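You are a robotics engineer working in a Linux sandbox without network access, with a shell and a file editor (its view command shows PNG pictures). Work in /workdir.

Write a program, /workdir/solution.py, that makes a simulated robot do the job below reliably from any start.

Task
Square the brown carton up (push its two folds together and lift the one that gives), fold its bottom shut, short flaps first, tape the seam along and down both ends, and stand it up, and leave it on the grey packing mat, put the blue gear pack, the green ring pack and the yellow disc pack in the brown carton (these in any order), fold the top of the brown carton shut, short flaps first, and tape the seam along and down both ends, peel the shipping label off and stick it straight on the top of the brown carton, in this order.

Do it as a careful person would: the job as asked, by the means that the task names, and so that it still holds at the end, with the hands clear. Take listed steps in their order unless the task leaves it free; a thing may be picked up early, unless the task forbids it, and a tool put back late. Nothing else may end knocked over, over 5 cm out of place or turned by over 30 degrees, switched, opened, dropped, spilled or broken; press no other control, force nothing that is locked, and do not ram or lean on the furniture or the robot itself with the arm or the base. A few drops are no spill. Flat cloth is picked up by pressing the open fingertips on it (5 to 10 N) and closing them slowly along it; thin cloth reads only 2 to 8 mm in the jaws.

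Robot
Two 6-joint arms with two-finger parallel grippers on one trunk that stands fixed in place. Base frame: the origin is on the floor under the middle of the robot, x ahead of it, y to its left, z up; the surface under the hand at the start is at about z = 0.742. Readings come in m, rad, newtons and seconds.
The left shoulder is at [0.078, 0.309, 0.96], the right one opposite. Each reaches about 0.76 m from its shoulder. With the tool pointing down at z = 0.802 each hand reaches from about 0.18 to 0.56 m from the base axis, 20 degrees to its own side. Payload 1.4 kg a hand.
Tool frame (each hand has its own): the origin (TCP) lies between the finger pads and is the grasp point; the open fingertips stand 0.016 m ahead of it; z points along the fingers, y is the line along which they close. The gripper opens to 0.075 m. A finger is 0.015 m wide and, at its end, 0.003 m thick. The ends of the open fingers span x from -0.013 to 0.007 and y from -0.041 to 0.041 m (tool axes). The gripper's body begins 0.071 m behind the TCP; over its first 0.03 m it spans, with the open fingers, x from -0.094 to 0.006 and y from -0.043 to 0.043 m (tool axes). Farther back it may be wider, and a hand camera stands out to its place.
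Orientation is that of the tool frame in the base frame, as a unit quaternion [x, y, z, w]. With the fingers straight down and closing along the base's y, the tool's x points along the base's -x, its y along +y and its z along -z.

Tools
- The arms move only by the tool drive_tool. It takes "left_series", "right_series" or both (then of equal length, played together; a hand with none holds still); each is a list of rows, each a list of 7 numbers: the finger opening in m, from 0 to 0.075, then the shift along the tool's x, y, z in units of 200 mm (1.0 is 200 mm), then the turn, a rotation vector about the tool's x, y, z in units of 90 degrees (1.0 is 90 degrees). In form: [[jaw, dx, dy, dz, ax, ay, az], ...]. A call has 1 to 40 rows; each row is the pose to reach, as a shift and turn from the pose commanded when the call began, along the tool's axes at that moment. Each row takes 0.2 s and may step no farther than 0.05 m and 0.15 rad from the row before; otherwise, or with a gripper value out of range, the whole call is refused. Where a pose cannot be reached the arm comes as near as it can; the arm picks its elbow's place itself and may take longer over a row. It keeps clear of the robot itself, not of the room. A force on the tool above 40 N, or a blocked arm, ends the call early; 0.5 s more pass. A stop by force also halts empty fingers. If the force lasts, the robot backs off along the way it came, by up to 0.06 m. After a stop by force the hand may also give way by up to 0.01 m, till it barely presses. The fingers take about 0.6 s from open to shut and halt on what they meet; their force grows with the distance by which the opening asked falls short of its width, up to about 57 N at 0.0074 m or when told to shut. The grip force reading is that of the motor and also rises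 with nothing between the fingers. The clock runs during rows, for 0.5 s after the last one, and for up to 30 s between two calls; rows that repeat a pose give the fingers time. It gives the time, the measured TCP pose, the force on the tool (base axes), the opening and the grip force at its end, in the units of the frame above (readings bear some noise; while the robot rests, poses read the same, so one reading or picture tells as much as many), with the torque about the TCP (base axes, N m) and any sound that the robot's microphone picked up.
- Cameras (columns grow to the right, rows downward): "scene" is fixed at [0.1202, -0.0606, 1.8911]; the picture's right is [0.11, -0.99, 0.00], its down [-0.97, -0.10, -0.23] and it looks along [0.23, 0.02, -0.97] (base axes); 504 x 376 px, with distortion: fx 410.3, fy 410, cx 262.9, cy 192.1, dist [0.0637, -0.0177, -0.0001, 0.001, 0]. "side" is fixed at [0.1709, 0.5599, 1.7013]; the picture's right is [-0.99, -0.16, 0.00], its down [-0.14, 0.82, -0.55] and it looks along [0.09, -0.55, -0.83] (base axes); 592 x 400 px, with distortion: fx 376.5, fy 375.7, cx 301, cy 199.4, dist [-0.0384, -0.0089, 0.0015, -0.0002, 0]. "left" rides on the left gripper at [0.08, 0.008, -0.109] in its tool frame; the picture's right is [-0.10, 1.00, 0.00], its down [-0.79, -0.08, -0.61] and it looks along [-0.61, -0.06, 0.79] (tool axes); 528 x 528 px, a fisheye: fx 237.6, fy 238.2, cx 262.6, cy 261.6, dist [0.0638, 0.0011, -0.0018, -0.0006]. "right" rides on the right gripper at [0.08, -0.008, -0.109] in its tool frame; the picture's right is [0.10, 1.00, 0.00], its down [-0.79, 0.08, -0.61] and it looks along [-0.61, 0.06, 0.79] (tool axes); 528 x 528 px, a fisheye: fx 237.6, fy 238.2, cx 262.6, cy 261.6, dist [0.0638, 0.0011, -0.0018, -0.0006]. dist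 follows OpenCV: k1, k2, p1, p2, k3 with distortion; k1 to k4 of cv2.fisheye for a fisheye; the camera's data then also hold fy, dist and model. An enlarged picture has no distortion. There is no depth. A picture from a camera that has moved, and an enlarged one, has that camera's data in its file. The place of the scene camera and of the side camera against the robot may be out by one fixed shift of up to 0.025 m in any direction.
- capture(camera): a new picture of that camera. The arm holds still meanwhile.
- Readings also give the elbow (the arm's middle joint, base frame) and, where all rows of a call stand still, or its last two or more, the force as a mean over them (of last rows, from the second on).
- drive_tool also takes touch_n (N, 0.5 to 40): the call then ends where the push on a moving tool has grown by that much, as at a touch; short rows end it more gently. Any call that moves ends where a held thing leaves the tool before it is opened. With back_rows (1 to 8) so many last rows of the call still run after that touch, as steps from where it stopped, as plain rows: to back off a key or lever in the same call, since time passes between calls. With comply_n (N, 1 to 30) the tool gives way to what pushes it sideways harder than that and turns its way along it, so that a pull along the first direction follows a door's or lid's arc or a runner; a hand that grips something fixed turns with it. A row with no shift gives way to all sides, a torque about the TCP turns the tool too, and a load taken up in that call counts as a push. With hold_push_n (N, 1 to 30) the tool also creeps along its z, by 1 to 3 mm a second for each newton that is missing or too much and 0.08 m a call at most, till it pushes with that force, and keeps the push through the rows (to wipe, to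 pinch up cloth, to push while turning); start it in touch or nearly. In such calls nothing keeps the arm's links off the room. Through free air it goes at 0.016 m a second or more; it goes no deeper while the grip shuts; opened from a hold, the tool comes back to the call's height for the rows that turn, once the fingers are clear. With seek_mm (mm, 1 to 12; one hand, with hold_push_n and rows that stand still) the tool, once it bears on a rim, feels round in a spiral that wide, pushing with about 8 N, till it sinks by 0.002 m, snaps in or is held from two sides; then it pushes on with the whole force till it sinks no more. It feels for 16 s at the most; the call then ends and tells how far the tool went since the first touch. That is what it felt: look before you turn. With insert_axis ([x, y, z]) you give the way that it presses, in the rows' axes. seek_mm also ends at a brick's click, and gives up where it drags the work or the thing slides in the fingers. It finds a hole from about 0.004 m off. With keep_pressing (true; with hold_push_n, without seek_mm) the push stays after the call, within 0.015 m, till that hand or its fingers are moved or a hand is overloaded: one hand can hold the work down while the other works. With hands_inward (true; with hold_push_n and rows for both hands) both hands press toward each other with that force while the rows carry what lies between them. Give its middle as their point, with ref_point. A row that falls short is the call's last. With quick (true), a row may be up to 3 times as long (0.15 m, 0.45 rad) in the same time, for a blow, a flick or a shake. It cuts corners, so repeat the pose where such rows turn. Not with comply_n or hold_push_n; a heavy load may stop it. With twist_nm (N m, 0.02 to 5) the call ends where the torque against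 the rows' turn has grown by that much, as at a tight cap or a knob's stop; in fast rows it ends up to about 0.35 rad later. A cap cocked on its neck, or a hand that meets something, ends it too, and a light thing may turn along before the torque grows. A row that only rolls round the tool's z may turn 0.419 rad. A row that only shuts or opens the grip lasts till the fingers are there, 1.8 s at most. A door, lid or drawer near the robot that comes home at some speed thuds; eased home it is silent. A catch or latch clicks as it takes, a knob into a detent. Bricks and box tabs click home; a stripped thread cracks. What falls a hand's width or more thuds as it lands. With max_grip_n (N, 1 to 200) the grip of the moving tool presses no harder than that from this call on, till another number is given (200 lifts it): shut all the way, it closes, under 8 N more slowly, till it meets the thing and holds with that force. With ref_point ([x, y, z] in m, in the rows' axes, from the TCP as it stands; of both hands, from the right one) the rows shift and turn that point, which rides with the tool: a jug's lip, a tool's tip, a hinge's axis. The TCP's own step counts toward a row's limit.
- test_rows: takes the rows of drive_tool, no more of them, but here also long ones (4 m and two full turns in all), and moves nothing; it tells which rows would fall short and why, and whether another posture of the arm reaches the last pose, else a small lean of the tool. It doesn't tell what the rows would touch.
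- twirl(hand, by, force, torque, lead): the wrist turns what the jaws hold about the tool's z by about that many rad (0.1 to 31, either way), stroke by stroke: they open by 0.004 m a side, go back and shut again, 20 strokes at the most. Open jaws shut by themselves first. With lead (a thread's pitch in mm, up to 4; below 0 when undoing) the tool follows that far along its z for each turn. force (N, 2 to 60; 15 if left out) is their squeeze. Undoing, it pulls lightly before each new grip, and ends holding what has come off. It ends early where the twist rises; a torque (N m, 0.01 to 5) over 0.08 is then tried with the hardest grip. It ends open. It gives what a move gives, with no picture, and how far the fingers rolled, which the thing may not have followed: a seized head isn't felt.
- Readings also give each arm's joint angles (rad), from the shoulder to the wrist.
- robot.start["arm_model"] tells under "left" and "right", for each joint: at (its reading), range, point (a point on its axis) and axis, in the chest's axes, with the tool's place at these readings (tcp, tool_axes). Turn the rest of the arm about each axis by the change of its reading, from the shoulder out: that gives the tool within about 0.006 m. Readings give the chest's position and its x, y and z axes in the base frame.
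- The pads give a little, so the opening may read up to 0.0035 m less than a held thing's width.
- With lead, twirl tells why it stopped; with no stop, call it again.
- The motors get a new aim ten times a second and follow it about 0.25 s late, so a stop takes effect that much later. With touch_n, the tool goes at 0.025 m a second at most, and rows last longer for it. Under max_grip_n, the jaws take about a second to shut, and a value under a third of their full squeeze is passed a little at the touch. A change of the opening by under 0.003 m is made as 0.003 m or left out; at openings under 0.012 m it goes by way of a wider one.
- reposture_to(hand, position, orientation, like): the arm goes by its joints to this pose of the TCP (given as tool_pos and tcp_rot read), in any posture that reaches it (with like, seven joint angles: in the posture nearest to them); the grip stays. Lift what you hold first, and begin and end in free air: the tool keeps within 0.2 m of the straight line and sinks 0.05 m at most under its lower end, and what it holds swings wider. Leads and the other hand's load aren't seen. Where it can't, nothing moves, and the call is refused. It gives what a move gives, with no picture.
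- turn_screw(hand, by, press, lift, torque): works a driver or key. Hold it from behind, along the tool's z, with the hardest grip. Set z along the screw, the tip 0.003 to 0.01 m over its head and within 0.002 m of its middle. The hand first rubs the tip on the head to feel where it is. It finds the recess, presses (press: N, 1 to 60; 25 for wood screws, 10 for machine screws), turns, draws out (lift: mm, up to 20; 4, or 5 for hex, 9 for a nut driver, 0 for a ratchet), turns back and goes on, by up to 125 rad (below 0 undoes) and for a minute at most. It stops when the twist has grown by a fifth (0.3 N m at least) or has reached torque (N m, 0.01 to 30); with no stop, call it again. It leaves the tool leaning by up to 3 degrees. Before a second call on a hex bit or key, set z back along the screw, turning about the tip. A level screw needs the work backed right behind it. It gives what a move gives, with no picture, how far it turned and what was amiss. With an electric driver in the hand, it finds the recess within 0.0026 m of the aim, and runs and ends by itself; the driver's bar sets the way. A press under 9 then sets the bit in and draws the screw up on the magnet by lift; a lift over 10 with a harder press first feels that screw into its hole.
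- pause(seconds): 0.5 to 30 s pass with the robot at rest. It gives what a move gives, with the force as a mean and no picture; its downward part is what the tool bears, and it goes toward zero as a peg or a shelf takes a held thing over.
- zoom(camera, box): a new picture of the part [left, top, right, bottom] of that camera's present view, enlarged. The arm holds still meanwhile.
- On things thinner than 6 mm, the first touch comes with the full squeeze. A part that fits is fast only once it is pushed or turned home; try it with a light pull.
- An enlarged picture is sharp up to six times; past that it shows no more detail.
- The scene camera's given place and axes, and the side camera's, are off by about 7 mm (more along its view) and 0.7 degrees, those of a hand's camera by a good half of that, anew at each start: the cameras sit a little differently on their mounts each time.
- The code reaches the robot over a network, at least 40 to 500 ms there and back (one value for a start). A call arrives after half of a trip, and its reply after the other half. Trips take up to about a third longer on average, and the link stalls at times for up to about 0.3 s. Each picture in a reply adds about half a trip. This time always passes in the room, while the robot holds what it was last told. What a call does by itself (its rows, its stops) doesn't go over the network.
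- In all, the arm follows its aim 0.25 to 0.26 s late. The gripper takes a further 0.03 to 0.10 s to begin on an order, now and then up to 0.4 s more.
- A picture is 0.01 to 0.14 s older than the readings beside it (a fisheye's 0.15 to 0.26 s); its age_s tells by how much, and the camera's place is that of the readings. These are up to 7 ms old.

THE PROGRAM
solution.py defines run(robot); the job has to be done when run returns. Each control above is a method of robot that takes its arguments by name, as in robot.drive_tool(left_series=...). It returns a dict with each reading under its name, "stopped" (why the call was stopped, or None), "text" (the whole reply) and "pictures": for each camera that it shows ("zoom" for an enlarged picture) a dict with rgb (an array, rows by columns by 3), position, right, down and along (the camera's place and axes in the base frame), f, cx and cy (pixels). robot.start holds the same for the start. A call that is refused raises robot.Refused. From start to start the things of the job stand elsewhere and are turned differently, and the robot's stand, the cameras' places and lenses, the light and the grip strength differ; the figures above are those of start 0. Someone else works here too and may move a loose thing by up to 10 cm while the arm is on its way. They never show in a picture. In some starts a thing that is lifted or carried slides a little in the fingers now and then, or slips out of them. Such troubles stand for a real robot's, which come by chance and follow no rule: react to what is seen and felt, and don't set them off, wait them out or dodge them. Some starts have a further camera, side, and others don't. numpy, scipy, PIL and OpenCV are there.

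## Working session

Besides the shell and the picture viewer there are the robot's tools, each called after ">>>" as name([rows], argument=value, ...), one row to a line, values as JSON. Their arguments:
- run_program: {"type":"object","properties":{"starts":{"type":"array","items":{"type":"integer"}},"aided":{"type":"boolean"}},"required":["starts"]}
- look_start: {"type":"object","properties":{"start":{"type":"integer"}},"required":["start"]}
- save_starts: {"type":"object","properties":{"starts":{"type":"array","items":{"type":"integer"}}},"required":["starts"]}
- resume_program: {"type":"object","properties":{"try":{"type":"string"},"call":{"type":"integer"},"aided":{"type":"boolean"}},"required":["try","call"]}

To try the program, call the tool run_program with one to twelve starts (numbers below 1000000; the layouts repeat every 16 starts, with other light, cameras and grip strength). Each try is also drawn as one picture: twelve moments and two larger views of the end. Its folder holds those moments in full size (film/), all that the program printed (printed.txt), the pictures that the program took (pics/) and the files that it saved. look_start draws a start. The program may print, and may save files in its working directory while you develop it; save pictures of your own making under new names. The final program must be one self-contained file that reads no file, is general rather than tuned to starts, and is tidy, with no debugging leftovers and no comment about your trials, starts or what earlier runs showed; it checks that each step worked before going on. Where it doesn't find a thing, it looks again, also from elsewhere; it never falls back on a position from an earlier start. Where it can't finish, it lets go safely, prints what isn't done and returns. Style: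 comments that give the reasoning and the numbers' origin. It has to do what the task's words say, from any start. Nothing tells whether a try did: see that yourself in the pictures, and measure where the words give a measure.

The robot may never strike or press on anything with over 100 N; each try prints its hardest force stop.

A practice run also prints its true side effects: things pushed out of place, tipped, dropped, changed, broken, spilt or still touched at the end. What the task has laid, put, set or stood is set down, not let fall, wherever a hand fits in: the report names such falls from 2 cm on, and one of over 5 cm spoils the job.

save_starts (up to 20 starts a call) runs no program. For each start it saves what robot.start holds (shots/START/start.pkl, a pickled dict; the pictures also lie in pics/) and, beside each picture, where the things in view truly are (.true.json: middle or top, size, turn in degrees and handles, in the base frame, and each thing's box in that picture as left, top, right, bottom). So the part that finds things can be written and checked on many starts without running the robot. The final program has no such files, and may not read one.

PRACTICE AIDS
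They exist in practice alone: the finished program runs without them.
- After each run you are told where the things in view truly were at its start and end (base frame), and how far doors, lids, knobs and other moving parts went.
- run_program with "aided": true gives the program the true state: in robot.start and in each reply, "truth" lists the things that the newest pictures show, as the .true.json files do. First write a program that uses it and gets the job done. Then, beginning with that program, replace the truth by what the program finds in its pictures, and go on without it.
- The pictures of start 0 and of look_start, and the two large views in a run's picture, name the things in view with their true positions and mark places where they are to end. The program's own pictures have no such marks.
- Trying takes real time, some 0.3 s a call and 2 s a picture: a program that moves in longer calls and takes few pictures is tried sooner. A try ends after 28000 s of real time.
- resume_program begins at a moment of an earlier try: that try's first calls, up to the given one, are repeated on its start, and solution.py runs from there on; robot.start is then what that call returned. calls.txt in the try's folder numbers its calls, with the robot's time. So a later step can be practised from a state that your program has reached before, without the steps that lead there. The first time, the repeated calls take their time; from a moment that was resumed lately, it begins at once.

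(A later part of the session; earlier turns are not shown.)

```bash
cd /workdir; cat prog/p5_carton.py prog/p6_flaps.py prog/p9_job.py
```

```text
# ---------------------------------------------------------------------------------------------------------
# Handling the carton
# ---------------------------------------------------------------------------------------------------------
def see_carton(rig, carton, shift=0.008, yaw=4, shear=3, scan=()):
    return see(rig, carton, rig.arms, shift, yaw, np.r_[shear, np.full(8, 2)], scan)


def slide_flat(rig, carton, goal):
    """Takes the flat carton between two fingertips, by its folds or its flaps' edges, and slides it toward the
    goal, turning it by 40 degrees at most. Pressed on from above, it would stick to the mat."""
    by = np.clip(wrap(heading(goal[:3, 0]) - carton.yaw), -40, 40)
    quarters = round((carton.yaw + by / 2 + 90) / 90)
    rightward, forward = (turn(Z, -90 * quarters) @ v for v in (X, Y))
    half = LONG_CREASE + FLAP if quarters % 2 else (LENGTH + WIDTH) / 2
    flanks = np.array([(x, y, -1) for x in (0, -1) for y in (-0.47, 0.47)]).T      # the shut fingers' edges

    def grip(arm, feet, offset):
        inward = -MIRROR[arm.name] * rightward
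        spot = offset * forward - half * inward
        spot[2] = 0.002 if spot[0] < -0.1 else 0.0055       # the right part of the flat stands 5 mm off the mat
        track = np.vstack([carry(feet[0], spot - 0.016 * inward + [0.035 * Z, 0 * Z]), carry(feet, spot)])
        normals = axes(feet) @ inward

        def make(azimuth, tilt, roll):
            R = attitude(heading(track[4] - ARM_BASE[arm.name]) + azimuth, tilt, roll)
            points = leading(R, normals[2])
            rise = rise_of(R, points)
            # The tip has to meet the low edge with its very end, or with a flank that doesn't hang over it.
            square = ((normals[::4] @ R @ flanks / (R @ flanks)[:, 2:]).max((1, 2)) < 0.3) & (rise < 0.0045)
            return only(square, holding(track + rise[:, None, None] * Z, R[:, None], points[:, None])), points

        return *rig.plan(arm, "slide the carton", make, [(-110, 0, 110), (5, 30, 55), (-180, 180)],
                         dict.fromkeys((0, 1, 4, 6), {}), gap=0, but=["carton"], beside=FAR_AWAY), normals

    def plan(option):
        end = flat_pose(*place(goal)[:2] + (0, option[0]), carton.yaw + by, MAT_Z)
        feet = blend(carton.foot, end, np.linspace(0, 1, 5)[:, None])
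        return {arm: grip(arm, feet, option[1]) for arm in rig.arms}, end

    grips, end = first_of(plan, list(itertools.product((0, -0.025, 0.025), (0, -0.045, 0.045, -0.09, 0.09))))
    for arm, (way, arm.point, normals) in grips.items():
        rig.travel(arm, way[0], 0)
        rig.settle(arm, way[1], step=0.012)
    rig.move({arm: shifted(way[2], 0.003 * normals[0]) for arm, (way, _, normals) in grips.items()}, step=0.005)
    rig.move({arm: way[2:] for arm, (way, _, normals) in grips.items()},
             {arm: 3 * normals for arm, (way, _, normals) in grips.items()}, step=0.01, least=3, rest=2)
    note('   lag', *(fmt(arm.where() - carry(arm.aim, arm.point)) + fmt(arm.force, 1) for arm in grips), level=2)  #dev
    rig.move({arm: shifted(way[-1], np.array([0 * Z, -0.01 * normals[-1], 0.04 * Z - 0.01 * normals[-1]]))
              for arm, (way, _, normals) in grips.items()}, {arm: np.zeros((3, 3)) for arm in grips}, least=2)
    carton.lay(*place(end)[:2], carton.yaw + by, False)


def square_up(rig, carton):
    """The lower long flap stands 4 mm proud of the short flap above it. The left fingertip pins that ledge
    while the right hand pushes the right fold in and lifts it. The creases spring back by about 50 degrees,
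    so the walls are led on to their stop at 135."""
    left, right = rig.arms
    shear = carton.form[0]
    wall = carton.foot @ pose(-X * WIDTH / 2 * cosd(shear))     # under the middle of the front wall
    ledge = -SHORT_CREASE - FLAP
    swept = wall @ pose((-0.1, 0, 0.08)), vec(0.2, -ledge, 0.07)        # by the rising flaps

    def make_pin(along, azimuth, tilt, roll):
        # The tip slides in just over the lower flap, till it has pushed the edge of the upper one on by 3 mm.
        R = attitude(carton.yaw + azimuth, tilt, roll)
        points = leading(R, wall[:3, 1])
        spots = np.c_[along, 0 * along + ledge, 0.0045 + rise_of(R, points)]
        track = spots[:, None] + [(0, -0.018, 0.025), (0, -0.014, 0), (0, 0.003, 0)]
        return holding(carry(wall, track), R[:, None], points[:, None]), points

    pin, left.point = rig.plan(left, "pin the carton", make_pin,
                               [(-0.03, 0.015, 0.022), (45, 65, 85), (35, 50, 56), (-105, -90, -75)],
                               {0: {}, 1: {}, 2: {"touched": [swept]}}, gap=0, but=["carton"], beside=FAR_AWAY)

    # The lower one of the open right fingers slips under the fold and follows the right wall round its crease.
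    angles = np.linspace(max(shear - 10, 0), 138, 15)
    radius = WIDTH - 0.012 - 0.0002 * np.minimum(angles, 90)
    arc = np.c_[LENGTH / 2 + radius * cosd(angles), 0 * angles, 0.003 + radius * sind(angles)]
    arc = np.vstack([arc[0] + (0.04, 0, 0.025), arc[0] + X * 0.035, arc])
    # Each of the four creases resists with some 0.2 N m more once it has yielded.
    pushes = np.interp(angles, (20, 90), (0, 5))[:, None] * np.c_[-sind(angles), 0 * angles, cosd(angles)]

    def make_lift(across, azimuth, tilt, side):
        side = np.where(side > 0, 1, -1)
        lower = np.outer(side, Y) * (OPEN / 2 + 0.0015) + TIP
        R = attitude(carton.yaw + azimuth, tilt, 90 * side)
        return holding(carry(wall, across[:, None, None] * Y + arc), R[:, None], lower[:, None]), lower

    lift, right.point = rig.plan(right, "lift the fold", make_lift,
                                 [(-0.04, -0.025, 0.04), (110, 135, 160), (35, 45, 55), (-1, 1)],
                                 {0: {"but": ()}, 1: {}, 2: {}, 11: {}, 16: {}}, gap=OPEN, but=["carton"],
                                 beside=left.spheres(left.joints(pin[2])[0], 0))
    rig.travel(right, lift[0], OPEN)
    rig.travel(left, pin[0], 0)
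    rig.settle(left, pin[1], step=0.012)
    rig.shift(left, place(pin[2]) - place(pin[1]), step=0.004)
    rig.move({left: shifted(pin[2], -Z * 0.002)}, {left: 2 * wall[:3, 1] - 8 * Z}, least=4, rest=1)
    rig.settle(right, lift[1], step=0.012)
    pushes = pushes @ axes(wall).T
    rig.move({right: lift[2:7]}, {right: pushes[:5]}, step=0.005)
    rig.move({right: lift[7:]}, {right: pushes[5:]}, step=0.008, rest=6)
    watch(rig, right, left)  #dev
    back = [k for k in range(13, -1, -1) if angles[k] > 65]
    rig.move({right: lift[2:][back]}, {right: 0 * Z}, step=0.012)
    rig.move({left: [pin[2], pin[0]], right: [right.aim, shifted(right.aim, wall[:3, 0] * 0.03)]},
             {left: np.zeros((2, 3))}, least=2)
    carton.pose = shifted(carton.pose, wall[:3, 0] * WIDTH / 2 * (cosd(84) - cosd(shear)))
    carton.form = carton.posed(shear=84).form


def stand_up(rig, carton, goal):
    """The right hand pinches the upper long flap, carries the lying carton to the goal and swings it up onto its
    far end. The wrist can't make the whole quarter turn, so the hand begins ahead of the flap. In the air the
    carton's weight bends that flap by some 11 degrees; it lands on its front edge and is tipped upright on that."""
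    arm = rig.right
    edge = vec(0, -WIDTH / 2 - THICK, -LONG_CREASE - (THICK / 2 if carton.form[5] > 45 else FLAP))
    angles, lifts = vec(0, 15, 35, 55, 70, 70, 80, 90), vec(0, 0.02, 0.035, 0.035, 0.03, 0, 0, 0)
    edges = blend(carton.foot @ pose(-Y * edge[2]), goal @ pose(Y * edge[1]), vec(0, 0.05, 0.4, 0.8, 1, 1, 1, 1)[:, None])
    poses = edges @ pose(np.outer(lifts, Z), turn(X, 90 - angles)) @ pose(-edge)
    crease = vec(WIDTH / 2 * cosd(carton.form[0]), WIDTH / 2 + THICK / 2, LONG_CREASE)
    level = carton.pose @ pose(crease, turn(X, carton.form[3]))

    def make(along, height, swing, ahead, behind, side):
        grips = pose(np.c_[along, 0 * along, height], turn(Y, swing) @ turn(Z, (side > 0) * 180) @ DOWN)
        leads = (np.outer(ahead, (1, 0.8, 0.4, 0, 0, 0, 0, 0)) - np.outer(behind, (0, 0, 0, 0, 0, 0, 0.4, 1))
                 + (0, 3, 8, 12, 11, 8, 3, 0))
        ways = poses @ pose(crease, turn(X, -leads)) @ grips[:, None]
        first, back = pose(place(level @ grips), axes(ways[:, 0])), (FLAP + 0.026 - height)[:, None]
        return [np.concatenate([shifted(first, back * level[:3, 2])[:, None], first[:, None], ways,
                                shifted(ways[:, -1], back * (Z - 0.5 * goal[:3, 1]))[:, None]], 1)]

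    way, = rig.plan(arm, "stand the carton up", make,
                    [(-0.05, 0.01, 0.07), (0.03, 0.042, 0.055), (-25, 0, 45), (15, 22, 32), (0, 2, 14), (-1, 1)],
                    {0: {}, 1: {"but": ()}, 3: {}, 6: {}, 9: {}, 10: {}}, gap=0.06, but=["carton"], beside=FAR_AWAY)
    arm.point = 0 * Z
    rig.park(rig.left)
    rig.travel(arm, way[0], 0.06)
    rig.move({arm: way[1]}, step=0.012, rest=1)
    rig.set_jaw(arm, 0)
    if not 0.0005 < arm.gap < 0.007:
        rig.set_jaw(arm, 0.06)
        rig.move({arm: way[0]})
        raise Mishap("the flap wasn't caught")
    rig.move({arm: way[2:7]}, step=0.012, rest=2)
    watch(rig, arm)  #dev
    rig.move({arm: way[7:-1]}, step=0.008, rest=2)
    watch(rig, arm)  #dev
    rig.set_jaw(arm, 0.04)
    rig.move({arm: way[-1]})
    carton.lay(*place(goal)[:2], heading(goal[:3, 0]), True)


# ---------------------------------------------------------------------------------------------------------
# Folding the flaps. A crease springs back to about 0.54 of the largest angle to which it was folded.
# ---------------------------------------------------------------------------------------------------------
# The four edges of the shut fingers: the corner of the tip where each begins, and its direction from there.
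FINGER_CORNERS = np.array([(x, y, TIP[2]) for x in (0.005, -0.008) for y in (-0.003, 0.003)])
FINGER_EDGES = np.array([(x, y, -1) for x in (0.03, -0.85) for y in (-0.47, 0.47)])


class Fold:
    """The plan to fold a flap. An edge of the shut fingers, which slants up toward the carton's middle, is laid
    across the flap's free edge and pressed down; later the fingertip comes to lie on the flap's face. Short flaps
    go right down into the carton, so that they come to rest level. Long ones end on the short ones."""

    def __init__(self, rig, arm, carton, flap):
        self.arm, self.carton, self.flap, self.short = arm, carton, flap, flap in ("left", "right")
        self.end, torque = (163, 0.27) if self.short else (89, 0.42)    # N m, measured; alike at all angles
        self.angles = angles = np.linspace(min(carton.angle(flap), 80), self.end, 13 if self.short else 7)
        crease, overhang = carton.crease(flap), 0.018
        rims = turn(X, -angles) @ (0, -THICK / 2, FLAP)

        def make(along, aside, roll, slant):
            R = turn(Y, aside) @ turn(Z, roll) @ DOWN
            edges = (FINGER_EDGES @ np.swapaxes(R, 1, 2))[..., 1:]
            lowest, rise = heading(edges).argmin(1), slant - heading(edges).min(1)
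            extent = norm(edges)[np.arange(len(R)), lowest]
            leads = np.minimum(slant[:, None], 90 - angles)     # of the line from the fingertip to the flap's edge
            tips = rims + along[:, None, None] * X - overhang * turn(X, leads)[..., 1]
            way = crease @ holding(tips, (turn(X, rise) @ R)[:, None], FINGER_CORNERS[lowest, None])
            # On a long flap the push is kept steep, or an empty carton would slide or tip away from it.
            steep = leads if self.short else np.minimum(leads, np.clip(angles, 15, 26))
            levers = (FLAP - overhang * (leads < slant[:, None])) * sind(np.maximum(angles + steep, 28))
            pushes = -(axes(crease) @ turn(X, steep))[..., 2] * (torque / levers)[..., None]
            good = (extent > 0.65) & (heading(edges).max(1) + rise < 269 - self.end) & ((lowest < 2) != self.short)
            return (only(good, np.concatenate([shifted(way[:, :1], 0.025 * Z), way], 1)), pushes,
                    FINGER_CORNERS[lowest] + FINGER_EDGES[lowest] * (0.6 * overhang / extent)[:, None])

        ranges = [(-0.04, 0, 0.04), (-25, 0, 25), (60, 90, 120), (24, 30, 45)]
        if not self.short:
            s = 1 if (flap == "front") == (arm is rig.left) else -1     # the way along the crease that it points
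            ranges = [(-0.07, 0, 0.07), np.sort(vec(-35, -60, -80) * s), vec(-60, 0, 60) + 90 - 90 * s, (28, 30, 33)]
        checks = {k + 1: {"touched": carton.posed(**{flap: angles[max(k, 0)]}).boxes()}
                  for k in (-1, *range(0, len(angles), 2 + self.short))}
        self.way, self.pushes, self.point = rig.plan(arm, f"fold the {flap} flap", make, ranges, checks,
                                                     gap=0, but=["carton"], beside=FAR_AWAY, tip=0.045)

    def spheres(self):
        """Where the arm goes, but for what dips into the carton."""
        spheres = np.vstack(self.arm.spheres(self.arm.joints(self.way[1::3])[0], 0))
        return spheres[spheres[:, 2] > place(self.carton.crease(self.flap))[2]]

    def run(self, rig):
        arm, reached = self.arm, self.angles[0]
        arm.point = self.point
        rig.travel(arm, self.way[0], 0)
        rig.settle(arm, shifted(self.way[1], 0.004 * Z), 0.002, step=0.01)
        for k in rig.follow(arm, self.way[1:], self.pushes, 0.006, friction=9 if self.short else 0.5):
            reached = self.angles[k]
        watch(rig, *rig.arms)  #dev
        rest = 0.54 * reached
        back = list(self.way[1:][(self.angles > rest - 20) & (self.angles <= reached)][::-1])
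        rig.move({arm: back + [shifted(back[-1], 0.025 * Z)]}, {arm: np.zeros((len(back) + 1, 3))}, step=0.012)
        self.carton.form = self.carton.posed(**{self.flap: rest}).form
        if reached < self.angles[-2]:
            raise Mishap(f"the {self.flap} flap is caught")


def pinch(rig, arm, way):
    """Closes on a flap at the second pose of the way, from where the hand waits at the first."""
    arm.point, opening = 0 * Z, arm.jaw
    rig.move({arm: way[1]}, step=0.012, rest=1)
    rig.set_jaw(arm, 0)
    if not 0.0005 < arm.gap < 0.007:        # the card reads about 0.003
        rig.set_jaw(arm, opening)
        rig.move({arm: way[0]})
        raise Mishap("the flap wasn't caught")


def back_left_wall(rig, carton, fold):
    """The left fingertip stands against the left wall, across from where the folding one will end."""
    arm, wall = rig.left, carton.crease("left")
    inward = wall[:3, 1]

    def make(along, depth, azimuth, tilt, roll):
        R = attitude(carton.yaw + azimuth, tilt, roll)
        points = leading(R, inward)
        touch = holding(carry(wall, np.c_[along, 0 * along - THICK / 2, -depth]), R, points)
        return np.stack([shifted(touch, -0.025 * inward), touch], 1), points

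    middle = carry(inverse(wall), carry(fold.way[-1], fold.point))[0]
    way, arm.point = rig.plan(arm, "back the carton", make,
                              [middle + vec(-0.008, 0, 0.008), (0.035, 0.045, 0.06), (-50, 0, 50), (45, 65, 90), (-180, 180)],
                              {0: {}, 1: {}}, gap=0, touched=carton.boxes(), but=["carton"], beside=fold.spheres())
    rig.travel(arm, way[0], 0)
    rig.settle(arm, way[1], step=0.008)
    return way[0]


def steady_by_flap(rig, carton, fold):
    """The left hand pinches the end of the front flap, leans it out of the short flap's way and bears down on it."""
    arm, crease = rig.left, carton.crease("front")

    def make(along, height, tilt):
        grips = pose(np.c_[along, 0 * along, height], attitude(0, tilt))
        held = crease @ pose(0 * Z, turn(X, vec(-carton.angle("front"), 5))) @ grips[:, None]
        clear = held @ pose(-Z * 0.06)
        return [np.concatenate([clear[:, :1], held, clear[:, 1:]], 1)]

    others = carton.boxes()[:4] + carton.boxes()[5:]
    way, = rig.plan(arm, "steady the carton", make, [(-0.095, -0.085, -0.03), (0.03, 0.045, 0.06), (20, 55, 85)],
                    {0: {"but": ()}, 1: {}}, gap=0.03, touched=others, tip=0, but=["carton"], beside=fold.spheres())
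    rig.travel(arm, way[0], 0.03)
    pinch(rig, arm, way)
    rig.move({arm: way[2]}, {arm: -5 * Z}, least=4, rest=1)
    return way[3]


def fold_flap(rig, carton, flap, light):
    """The left hand can't reach down into the carton, so the right one folds both short flaps. These take an
    outward push in the end, from which a light carton would tip if the left hand didn't help."""
    arms = [rig.left, rig.right] if flap == "front" else [rig.right, rig.left] if flap == "back" else [rig.right]
    fold = first_of(lambda arm: Fold(rig, arm, carton, flap), arms)
    if not (light and fold.short):
        rig.park(rig.other(fold.arm))
        return fold.run(rig)
    rig.park(rig.right)
    clear = (back_left_wall if flap == "left" else steady_by_flap)(rig, carton, fold)
    fold.run(rig)
    if flap == "right":
        rig.move({rig.left: rig.left.aim}, {rig.left: 0 * Z}, least=2)
        rig.set_jaw(rig.left, 0.03)
    rig.move({rig.left: clear})


# ---------------------------------------------------------------------------------------------------------
# The job
# ---------------------------------------------------------------------------------------------------------
def back_off(rig):
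    """After a mishap: takes note of a load that has slipped out, and draws both hands clear."""
    for arm in rig.arms:
        if arm.held and arm.gap < 0.01:
            thing, arm.held, fell = arm.held, None, arm.pose @ arm.load
            thing.pose = flat_pose(*place(fell)[:2], heading(fell[:3, 0]), thing.rest_z)
            rig.things.append(thing)
        if not arm.in_step:
            rig.regain_step(arm)
        with contextlib.suppress(Mishap):
            rig.move({arm: arm.pose}, {arm: 0 * Z}, least=2)
            if not arm.held and arm.gap > 0.001:
                rig.set_jaw(arm, max(arm.gap, 0.025))
            if place(arm.aim)[2] < 1:
                away = hovering(arm.aim @ pose(-0.02 * Z * (not arm.held)), 0.02)
                way = [T for T in (away, hovering(away, 0.04)) if arm.joints(T)[1] > 0.05]
                rig.move({arm: way or arm.aim}, step=0.012)
    for arm in rig.arms:
        if not arm.held:
            with contextlib.suppress(Mishap):
                rig.park(arm)
```

```bash
cd /workdir; cat prog/pz_dev.py; echo ------; cat exp/f11.py; echo ------; cat exp/f2.py; echo; cat dry.py; cat tmp/k3.py; cat tmp/sub.py
```

```text
# ---- development only
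import pickle, glob, os, time as _time
np.set_printoptions(precision=4, suppress=True, linewidth=200)
LEVEL = 1; SPY = [None]
def note(*a, level=1):
    if level <= LEVEL: print(*a)
class Spy:
    """wraps the robot: keeps truth, prints odd lines"""
    def __init__(s, robot, n=0):
        s.r = robot; s.fake = 0; s.truth = {}; s.start = robot.start; s.Refused = robot.Refused; s.n = n; s.last = robot.start; s.note(robot.start); s.t0 = _time.time(); SPY[0] = s
    def note(s, r):
        for t in r.get('truth') or []: s.truth[t['name']] = t
        if 'time' in r: s.last = r
    def __getattr__(s, k):
        f = getattr(s.r, k)
        def g(**kw):
            s.n += 1; r = f(**kw); s.note(r)
            extra = [l[:150] for l in r['text'].split('\n') if l and not l.startswith(('time', 'left_', 'right_', 'chest', 'left joints', 'right joints', 'stops so far', 'heard: rip'))]
            if extra and k == 'drive_tool': print('   >>', s.n, extra)
            return r
        return g
def pack_view(v): return dict(lens=v.lens, frame=v.frame, white=v.white, shown=np.packbits(v.shown), fit=v.fit)
def unpack_view(d):
    v = View(d['lens'], d['frame']); v.white = d['white']; v.shown = np.unpackbits(d['shown'])[:v.shown.size].reshape(v.shown.shape); v.fit = d['fit']; return v
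def fmt(v, k=1e3, n=0): return '[' + ' '.join('%.*f' % (n, x * k) for x in np.ravel(v)) + ']'
class _P(pickle.Pickler):
    def persistent_id(s, o):
        if isinstance(o, Spy): return ('spy',)
        if isinstance(o, type) and globals().get(o.__name__) is o and o.__name__ in ('Rig', 'Arm', 'Thing', 'Carton', 'Job', 'View'): return ('cls', o.__name__)
class _U(pickle.Unpickler):
    def persistent_load(s, p): return SPY[0] if p[0] == 'spy' else globals()[p[1]]
def dump(o, f):
    with open(f, 'wb') as h: _P(h).dump(o)
def undump(f):
    with open(f, 'rb') as h: return _U(h).load()
def mark(job, name):
    s = SPY[0]; note('== %s at call %d, t %.0f, real %.0f' % (name, s.n, s.last['time'], _time.time() - s.t0))
    if not getattr(s, 'fake', 0): dump((job, s.truth), 'state_%d.pkl' % s.n)
def resume(robot, f):
    s = Spy(robot, int(f.split('_')[-1][:-4])); job, t = undump('/workdir/runs/' + f); s.truth = {**t, **s.truth}; upgrade(job); return job
def to_model(rig): return rig.mat @ pose(-vec(*SPY[0].truth['grey packing mat']['top']))
def angles():
    T = SPY[0].truth; return ' '.join(''.join(w[0] for w in k.split()[2:]) + '=%.0f' % t['now'] for k, t in sorted(T.items(), key=lambda kt: kt[0].split()[::-1]) if k.startswith('brown carton') and 'now' in t)
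def peek(rig, what, cam='scene'):
    if LEVEL < 2 or getattr(SPY[0], 'fake', 0): return
    rig.read(rig.robot.capture(camera=cam)); t = SPY[0].truth.get('brown carton')
    if t: print('   peek', what, t['centre'], t['yaw'], t['tilt'], angles())
def report(rig, thing, views, before):
    s = SPY[0]
    if getattr(s, 'fake', 0): return
    dump(dict(views=[pack_view(v) for v in views], thing=thing, before=before, truth=s.truth, mat=rig.mat), 'look_%d.pkl' % s.n)
    note('  saw', s.n, thing.name, '%.2f' % thing.share, fmt(place(thing.pose)), 'yaw %.1f' % heading(thing.pose[:3, 0]), fmt(thing.form, 1), 'moved', fmt(place(thing.pose) - place(before[0])), fmt(np.degrees(twist_between(before[0], thing.pose)[3:]), 1, 1))
    t = s.truth.get('brown carton')
    if t and thing.name == 'carton':
        F = thing.pose @ thing.layout(thing.form); p = carry(to_model(rig), vec(*t['centre'])); d = place(F[[0, 2]]) - p; k = norm(d).argmin()
        note('      err', fmt(d[k], n=1), '%.1f' % wrap(thing.yaw - heading(rig.mat[:3, 0]) - t['yaw'], 180), angles())
def true_pose(rig, name, k='centre'):
    t = SPY[0].truth[name]; return to_model(rig) @ pose(vec(*t[k]), turn(Z, t['yaw']))
def watch(rig, *arms, level=2):
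    """pictures that don't teach the model, and how each arm stands against its aim"""
    if LEVEL < level or SPY[0].fake: return
    for a in arms: rig.read(rig.robot.capture(camera=a.name))
    print('   watch', SPY[0].n, *(a.name[0] + fmt(a.where() - carry(a.aim, a.point)) + fmt(a.force, 1) for a in arms), angles())
FREE = []
def explain(rig, arm, what, way, free, values, checks, scene):
    FREE.append((free, arm.name[0] + '.' + what))
    if not (LEVEL >= 3 or LEVEL >= 1 and free < 0.3): return
    o = []
    for T, (k, special) in zip(way, checks.items()):
        s = {**scene, **special}; f = rig.freedom(arm, T[None], **s)[0]; q, room = arm.joints(T); sp = arm.spheres(q, s.get('gap')); but = s.get('but', ())
        if f > free + .1 or f > .9: continue
        d = {n: box_gaps(sp, b) for n, b in rig.boxes.items() if n not in but and n != 'table'}
        d.update({t.name.split()[0] + str(j): box_gaps(sp, b) for t in rig.things if t.name not in but for j, b in enumerate(t.boxes())})
        behind = (carry(T, TIP) - sp[:, :3]) @ T[:3, 2]; behind[HAND_SPHERES:] = 1
        d.update({'T%d' % j: np.where(behind < s.get('tip', .02), 1, box_gaps(sp, b)) for j, b in enumerate([*s.get('touched', ()), rig.boxes['table']])})
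        am = np.clip(.2 * behind, .005, .02); n = min(d, key=lambda n: (d[n] / am).min()); i = (d[n] / am).argmin()
        other = s.get('beside'); ap = sphere_gap(sp, rig.other(arm).body() if other is None else other)
        m = np.r_[q - arm.error[:6] - JOINT_LOW, JOINT_HIGH - q + arm.error[:6]]; j = 'reach' if m.min() > room + 1e-6 else 'j%d%s' % (m.argmin() % 6 + 1, '-+'[m.argmin() // 6])
        o.append('%d:%s' % (k, j if abs(room / .2 - f) < 1e-6 else 'arm%.0f#%d' % (ap * 1e3, np.argmin([sphere_gap(x[None], rig.other(arm).body() if other is None else other) for x in sp])) if abs((ap - .01) / .03 - f) < 1e-6 else '%s#%d=%.0f' % (n, i, d[n][i] * 1e3)))
    print('   plan %s %s %.2f' % (arm.name[0], what, free), '[' + ' '.join('%.0f' % (v * 1e3 if abs(v) < .3 else v) for v in values) + ']', *o)
def zoom(rig, arm, p, size):
    if SPY[0].fake: return
    v = take_view(rig, arm); px = v.project(p); d = norm(p - place(v.frame)); h = min(max(v.lens['f'] * size / d / 2, 30), 200); px = np.clip(px, h, 527 - h)
    rig.robot.zoom(camera=arm.name, box=[int(px[0] - h), int(px[1] - h), int(px[0] + h), int(px[1] + h)]); return v
TRACE = [0]
def brief(rig):
    t = SPY[0].truth.get('brown carton'); return '%s %.0f t%.0f ' % (fmt(t['centre']), t['yaw'], t['tilt']) + ' '.join(a for a in angles().split() if a[1] in TRACE[1:] or a[1] == 'w' and a[0] == 'r')
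def traced(rig, arms, k):
    if not TRACE[0] or SPY[0].fake: return
    if k % TRACE[0] == 0: rig.read(rig.robot.capture(camera='scene'))
    print('    t', SPY[0].n, k, *(a.name[0] + fmt(-a.lag()) + 'F' + fmt(a.push, 1) for a in arms), brief(rig) if k % TRACE[0] == 0 else '')

def upgrade(rig):
    """states saved by earlier versions"""
    if not isinstance(rig, Rig): return
    for a in rig.arms:
        if not hasattr(a, 'held'): a.held, a.load = None, np.eye(4)
    for t in rig.things:
        n = new_gun() if t.name == 'gun' else new_pack(t.name.split()[0]) if 'pack' in t.name else new_feeder() if t.name == 'feeder' else Carton()
        for k in ('mass', 'spheres'): setattr(t, k, getattr(n, k))
def taped(rig, t, name, T):
    if not TRACE[0] or SPY[0].fake: return
    a = t.arm; TRACE.append(0); k = TRACE.count(0)
    if k % TRACE[0] == 0: rig.read(rig.robot.capture(camera='scene'))
    print('   ', SPY[0].n, name, fmt(carry(inverse(t.top), carry(T, a.point))[::2]), fmt(-a.lag() @ axes(t.top)), fmt(t.bias, 1), 'rip' * any('rip' in l for l in rig.heard), brief(rig) if k % TRACE[0] == 0 else '')
------

def run(robot):
    global LEVEL; LEVEL=3
    rig=resume(robot,'082_start22/state_260.pkl'); L,R=rig.arms; carton=rig.things[0]; gun=R.held; gun.__dict__.update({k:v for k,v in new_gun().__dict__.items() if k in ('halves','edges')})
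    R.load=inverse(WORKING_GRIP); TRACE[:]=1,'b'
    for k in range(3):
        try:
            if not R.held:
                see(rig,gun,[R],.03,20)
                if not can_take_gun(rig,gun): move_gun(rig,gun,rig.stand,False); see(rig,gun,[R])
                pick_up(rig,R,gun,gun.pose@WORKING_GRIP,HANDLE_OPENING,HANDLE_WIDTH); mark(rig,'gun')
            Taping(rig,carton).run(); mark(rig,'taped'); break
        except Mishap as e:
            print(e)
            if R.gap>.01: break
            back_off(rig)
------

def run(robot):
    global LEVEL; LEVEL=1
    spy=Spy(robot); rig=Rig(spy); views=get_bearings(rig)
    carton=Carton(); things=[carton,new_gun(),new_feeder()]+[new_pack(c) for c in PACK_SIZES]
    for t in things: print(t.name,'%.2f'%find_anywhere(t,views,rig.mat),end='; ')
    face_flat_right(carton,nearest_views(views,place(carton.pose),6)); rig.things=things; del rig.boxes['unseen']
    report(rig,carton,[],(carton.pose,0)); mark(rig,'found')
    m=place(rig.mat); y=np.clip(-.12,m[1]+.06,m[1]+.09); goal=flat_pose(max(.42,m[0]-.14),y,-85,MAT_Z)
    g=flat_pose(np.clip(.49,m[0]-.06,m[0]+.05),y,-96,MAT_Z)@pose(X*.075)
    print('slide goal',fmt(place(g)))
    for k in range(5):
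        if (abs(place(g)-place(carton.foot))<(.015,.035,1)).all() and abs(wrap(carton.yaw+96))<7: break
        slide_flat(rig,carton,g); see_carton(rig,carton,.02,8,.5,(1,)*4)
    LEVEL=2; mark(rig,"slid"); square_up(rig,carton); see_carton(rig,carton,shear=8); mark(rig,'squared')
    print('stand goal',fmt(place(goal)))
    stand_up(rig,carton,goal); see_carton(rig,carton,.015); mark(rig,'stood')

"""dry.py exp/fX.py: runs an experiment that begins with resume() on the kinematic fake"""
exec(open('/workdir/cal/fake.py').read())
class V0:
    lens={'f':237}; fit=1
    def project(s,p): return vec(260,260)
    def sees(s,p): return True
def take_view(rig,arm):
    v=V0(); v.frame=arm.aim@pose(camera_place(arm.name)); v.mount=np.eye(4); return v
Kin.zoom=Kin.capture=Kin.pause=lambda s,**k:s.reply()
def resume(robot,f):
    s=Spy(robot); s.fake=1; job,t=undump('/workdir/runs/'+f); s.truth=t; rig=getattr(job,'rig',job); upgrade(rig)
    for a in rig.arms:
        robot.T[a.name]=a.aim; a.command_for=lambda q,push,before,a=a: chain(a.name,q)[0]; a.link_angles=lambda a=a:a.q; a.error=a.error*0; a.command=a.aim
    rig.read(robot.reply()); return job
exec(open(sys.argv[1]).read())
run(Kin({}))
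exec(open('/workdir/cal/fake.py').read()); LEVEL=int(sys.argv[1])
for l in (map(int,sys.argv[2:]) if sys.argv[2:] else (0,1,2,3,4,5,7,8,10)):
  for stage in 'bt':
    t0=time.time(); FREE.clear(); rig=fake_rig(l); carton,gun=rig.things[:2]; L,R=rig.arms; home=gun.pose
    m=place(rig.mat); y=np.clip(-.12,m[1]+.06,m[1]+.09); carton.form[:5]=87,53,102,53,102
    if stage=='b': carton.lay(max(.42,m[0]-.14),y,-85,True)
    else: carton.form[5:]=90; carton.lay(np.clip(.42,m[0]-.075,m[0]+.075),y,-85,True); del rig.things[3:]
    try:
        if not can_take_gun(rig,gun): move_gun(rig,gun,home,False)
        g1=gun.pose; print(can_take_gun(rig,gun),end=' ')
        pick_up(rig,R,gun,gun.pose@WORKING_GRIP,HANDLE_OPENING,HANDLE_WIDTH)
        t=Taping(rig,carton); t.run(); put_gun_down(rig,g1); move_gun(rig,gun,home,True)
    except Mishap as e: print(e)
    print(l,stage,fmt(place(carton.pose)),fmt([f for f,n in FREE],1,2),'%.0fs'%(time.time()-t0))
def sub(p,*pairs):
    p='/workdir/prog/'+[f for f in __import__('os').listdir('/workdir/prog') if f.startswith(p)][0]; s=open(p).read()
    for a,b in zip(pairs[::2],pairs[1::2]):
        assert a in s,(p,a)
        s=s.replace(a,b)
    open(p,'w').write(s)
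def between(p,a,b,new):
    p='/workdir/prog/'+[f for f in __import__('os').listdir('/workdir/prog') if f.startswith(p)][0]; s=open(p).read()
    i=s.index(a); j=s.index(b,i+1) if b else len(s)
    open(p,'w').write(s[:i]+new+s[j:])
```

```bash
cd /workdir; cat runs/086_start22/printed.txt | cut -c1-190
```

```text
   plan r draw the tape 1.00 [100 62 8]
   plan l hold the flaps 1.00 [-69 1 39]
   plan l hold the carton 1.00 [-40 -48 -2 41 -80]
   watch 266 l[-1 7 1][1 -0 18] bbf=91 fbf=91 lbf=102 rbf=102 btf=1 ftf=3 ltf=1 rtf=0 bw=93 lw=87 rw=87
  saw 267 gun 0.47 [45 -18 5] yaw 0.0 [] moved [-2 0 -1] [-0.0 0.8 0.0]
    269 near [146 -58] [-4 -3 -2] [0 0]  [339 -174 868] -83 t90 bbf=91 fbf=91 lbf=102 rbf=102 rw=87
    271 near [146 -58] [-5 -2 -1] [0 1]  [339 -174 868] -83 t90 bbf=91 fbf=91 lbf=102 rbf=102 rw=87
    273 start [125 -58] [3 1 1] [0 0]  [339 -174 868] -83 t90 bbf=91 fbf=91 lbf=102 rbf=102 rw=87
    275 wall [125 -40] [3 2 0] [0 0] rip [339 -174 868] -83 t90 bbf=91 fbf=91 lbf=102 rbf=102 rw=87
    277 wall [126 -22] [3 0 -2] [0 0] rip [339 -174 868] -83 t90 bbf=91 fbf=91 lbf=102 rbf=102 rw=87
    279 corner [125 -6] [2 2 1] [0 0] rip [340 -174 868] -83 t90 bbf=91 fbf=91 lbf=102 rbf=102 rw=87
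    281 corner [122 2] [-24 -0 9] [-2 0] rip [340 -174 868] -83 t90 bbf=91 fbf=91 lbf=102 rbf=102 rw=87
    283 corner [122 2] [-34 -5 9] [-5 1] rip [340 -174 868] -83 t90 bbf=91 fbf=91 lbf=102 rbf=102 rw=87
    285 corner [122 2] [-32 -5 9] [-7 1] rip [340 -174 868] -83 t90 bbf=91 fbf=91 lbf=102 rbf=102 rw=87
    287 corner [122 2] [-32 -4 9] [-7 2] rip [340 -174 868] -83 t90 bbf=91 fbf=91 lbf=102 rbf=102 rw=87
    289 corner [115 8] [29 -31 -30] [-3 5] rip [340 -174 868] -83 t90 bbf=91 fbf=91 lbf=102 rbf=102 rw=87
    291 corner [115 8] [10 -21 -24] [-0 7] rip [340 -174 868] -83 t90 bbf=91 fbf=91 lbf=102 rbf=102 rw=87
    293 corner [115 8] [9 -1 -7] [1 7] rip [340 -174 868] -83 t90 bbf=91 fbf=91 lbf=102 rbf=102 rw=87
    295 corner [115 8] [-14 5 3] [-1 6] rip [340 -174 868] -83 t90 bbf=91 fbf=91 lbf=102 rbf=102 rw=87
    297 corner [106 12] [10 7 -4] [1 6] rip [340 -174 868] -83 t90 bbf=91 fbf=91 lbf=102 rbf=102 rw=87
    299 corner [106 12] [13 4 -7] [2 5] rip [340 -174 868] -83 t90 bbf=91 fbf=91 lbf=102 rbf=102 rw=87
    301 corner [106 12] [14 4 -7] [4 5] rip [340 -174 868] -83 t90 bbf=91 fbf=91 lbf=102 rbf=102 rw=87
    303 corner [106 12] [15 4 -7] [5 4] rip [340 -174 868] -83 t90 bbf=91 fbf=91 lbf=102 rbf=102 rw=87
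    305 first [85 12] [-54 2 -1] [-1 4] rip [340 -174 868] -83 t90 bbf=91 fbf=91 lbf=102 rbf=102 rw=87
    307 first [85 12] [-16 6 -0] [-3 3] rip [340 -174 868] -83 t90 bbf=91 fbf=91 lbf=102 rbf=102 rw=87
    309 first [85 12] [12 5 -0] [-1 3] rip [340 -174 868] -83 t90 bbf=91 fbf=91 lbf=102 rbf=102 rw=87
    311 first [85 12] [14 5 -0] [0 2] rip [340 -174 868] -83 t90 bbf=91 fbf=91 lbf=102 rbf=102 rw=87
    313 first [65 12] [-4 6 0] [-0 2] rip [340 -174 868] -83 t90 bbf=91 fbf=91 lbf=102 rbf=102 rw=87
    315 first [65 12] [-4 7 0] [-1 1] rip [340 -174 868] -83 t90 bbf=91 fbf=91 lbf=102 rbf=102 rw=87
    317 first [65 12] [-4 7 1] [-1 0] rip [340 -174 868] -83 t90 bbf=91 fbf=91 lbf=102 rbf=102 rw=87
    319 first [65 12] [-3 7 1] [-1 -1] rip [340 -174 868] -83 t90 bbf=91 fbf=91 lbf=102 rbf=102 rw=87
    321 first [45 12] [14 -2 0] [0 -0] rip [340 -174 868] -83 t90 bbf=91 fbf=91 lbf=102 rbf=102 rw=87
    323 first [45 12] [14 -3 -0] [2 -0] rip [340 -174 868] -83 t90 bbf=91 fbf=91 lbf=102 rbf=102 rw=87
    325 first [45 12] [4 -1 0] [2 0] rip [340 -174 868] -83 t90 bbf=91 fbf=91 lbf=102 rbf=102 rw=87
   rip True True True
== first at call 327, t 485, real 170
    329 seam [20 12] [-28 7 -0] [-1 -1] rip [340 -174 868] -83 t90 bbf=91 fbf=91 lbf=102 rbf=102 rw=87
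    331 seam [20 12] [-8 3 -0] [-2 -1] rip [340 -174 868] -83 t90 bbf=91 fbf=91 lbf=102 rbf=102 rw=87
    333 seam [20 12] [4 -1 -0] [-1 -1] rip [340 -174 868] -83 t90 bbf=91 fbf=91 lbf=102 rbf=102 rw=87
    335 seam [-5 12] [22 -7 -0] [1 -0] rip [340 -174 868] -83 t90 bbf=91 fbf=91 lbf=102 rbf=102 rw=87
    337 seam [-5 12] [11 -7 0] [2 1] rip [340 -174 868] -83 t90 bbf=91 fbf=91 lbf=102 rbf=102 rw=87
    339 seam [-5 12] [-11 2 -0] [1 0] rip [340 -174 868] -83 t90 bbf=91 fbf=91 lbf=102 rbf=102 rw=87
    341 seam [-5 12] [-13 3 -0] [-0 0] rip [340 -174 868] -83 t90 bbf=91 fbf=91 lbf=102 rbf=102 rw=87
    343 seam [-30 12] [1 0 -0] [-0 0] rip [340 -174 868] -83 t90 bbf=91 fbf=91 lbf=102 rbf=102 rw=87
    345 seam [-55 12] [10 -2 -1] [1 0] rip [340 -174 868] -83 t90 bbf=91 fbf=91 lbf=102 rbf=102 rw=87
    347 seam [-55 12] [2 -2 -1] [1 1] rip [340 -174 868] -83 t90 bbf=91 fbf=91 lbf=102 rbf=102 rw=87
    349 seam [-80 12] [-7 0 -1] [0 1] rip [340 -174 868] -83 t90 bbf=91 fbf=91 lbf=102 rbf=102 rw=87
    351 seam [-80 12] [-7 1 -1] [-1 0] rip [340 -174 868] -83 t90 bbf=91 fbf=91 lbf=102 rbf=102 rw=87
    353 seam [-80 12] [-8 1 -1] [-1 0] rip [340 -174 868] -83 t90 bbf=91 fbf=91 lbf=102 rbf=102 rw=87
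    355 seam [-80 12] [-5 1 -1] [-2 0] rip [340 -174 868] -83 t90 bbf=91 fbf=91 lbf=102 rbf=102 rw=87
    357 seam [-100 12] [14 -3 -2] [-0 1] rip [340 -174 868] -83 t90 bbf=91 fbf=91 lbf=102 rbf=102 rw=87
    359 seam [-100 12] [13 -4 -1] [1 1] rip [340 -174 868] -83 t90 bbf=91 fbf=91 lbf=102 rbf=102 rw=87
    361 seam [-100 12] [3 -3 -1] [1 1] rip [340 -174 868] -83 t90 bbf=91 fbf=91 lbf=102 rbf=102 rw=87
    363 off [-115 14] [-13 1 -1] [-0 1]  [340 -174 868] -83 t90 bbf=91 fbf=91 lbf=102 rbf=102 rw=87
    365 off [-115 14] [-13 3 -0] [-2 1]  [340 -174 868] -83 t90 bbf=91 fbf=91 lbf=102 rbf=102 rw=87
    367 off [-115 14] [1 0 3] [-1 1]  [340 -174 868] -83 t90 bbf=91 fbf=91 lbf=102 rbf=102 rw=87
    369 off [-145 12] [13 -2 -0] [0 1]  [340 -174 868] -83 t90 bbf=91 fbf=91 lbf=102 rbf=102 rw=87
    371 off [-145 12] [10 -2 4] [1 1]  [340 -174 868] -83 t90 bbf=91 fbf=91 lbf=102 rbf=102 rw=87
    373 off [-145 12] [-0 1 3] [1 1]  [340 -174 868] -83 t90 bbf=91 fbf=91 lbf=102 rbf=102 rw=87
    375 off [-145 -2] [-16 10 -13] [-1 0]  [340 -174 868] -83 t90 bbf=91 fbf=91 lbf=102 rbf=102 rw=87
    377 off [-145 -2] [1 0 3] [-1 0]  [340 -174 868] -83 t90 bbf=91 fbf=91 lbf=102 rbf=102 rw=87
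    379 off [-137 -12] [-0 -2 -1] [-1 0]  [340 -174 868] -83 t90 bbf=91 fbf=91 lbf=102 rbf=102 rw=87
   rip True False
   watch 380 r[-2 0 -1][-1 -5 -3] bbf=91 fbf=91 lbf=102 rbf=102 btf=2 ftf=1 ltf=1 rtf=0 bw=93 lw=87 rw=87
   >> 385 ['right hand out of reach, approached as far as the arm can: row 2 (row 2: the arm would meet the other arm; short by 0.017 m and 0.07 rad)']
a move was cut short (out of reach)
```

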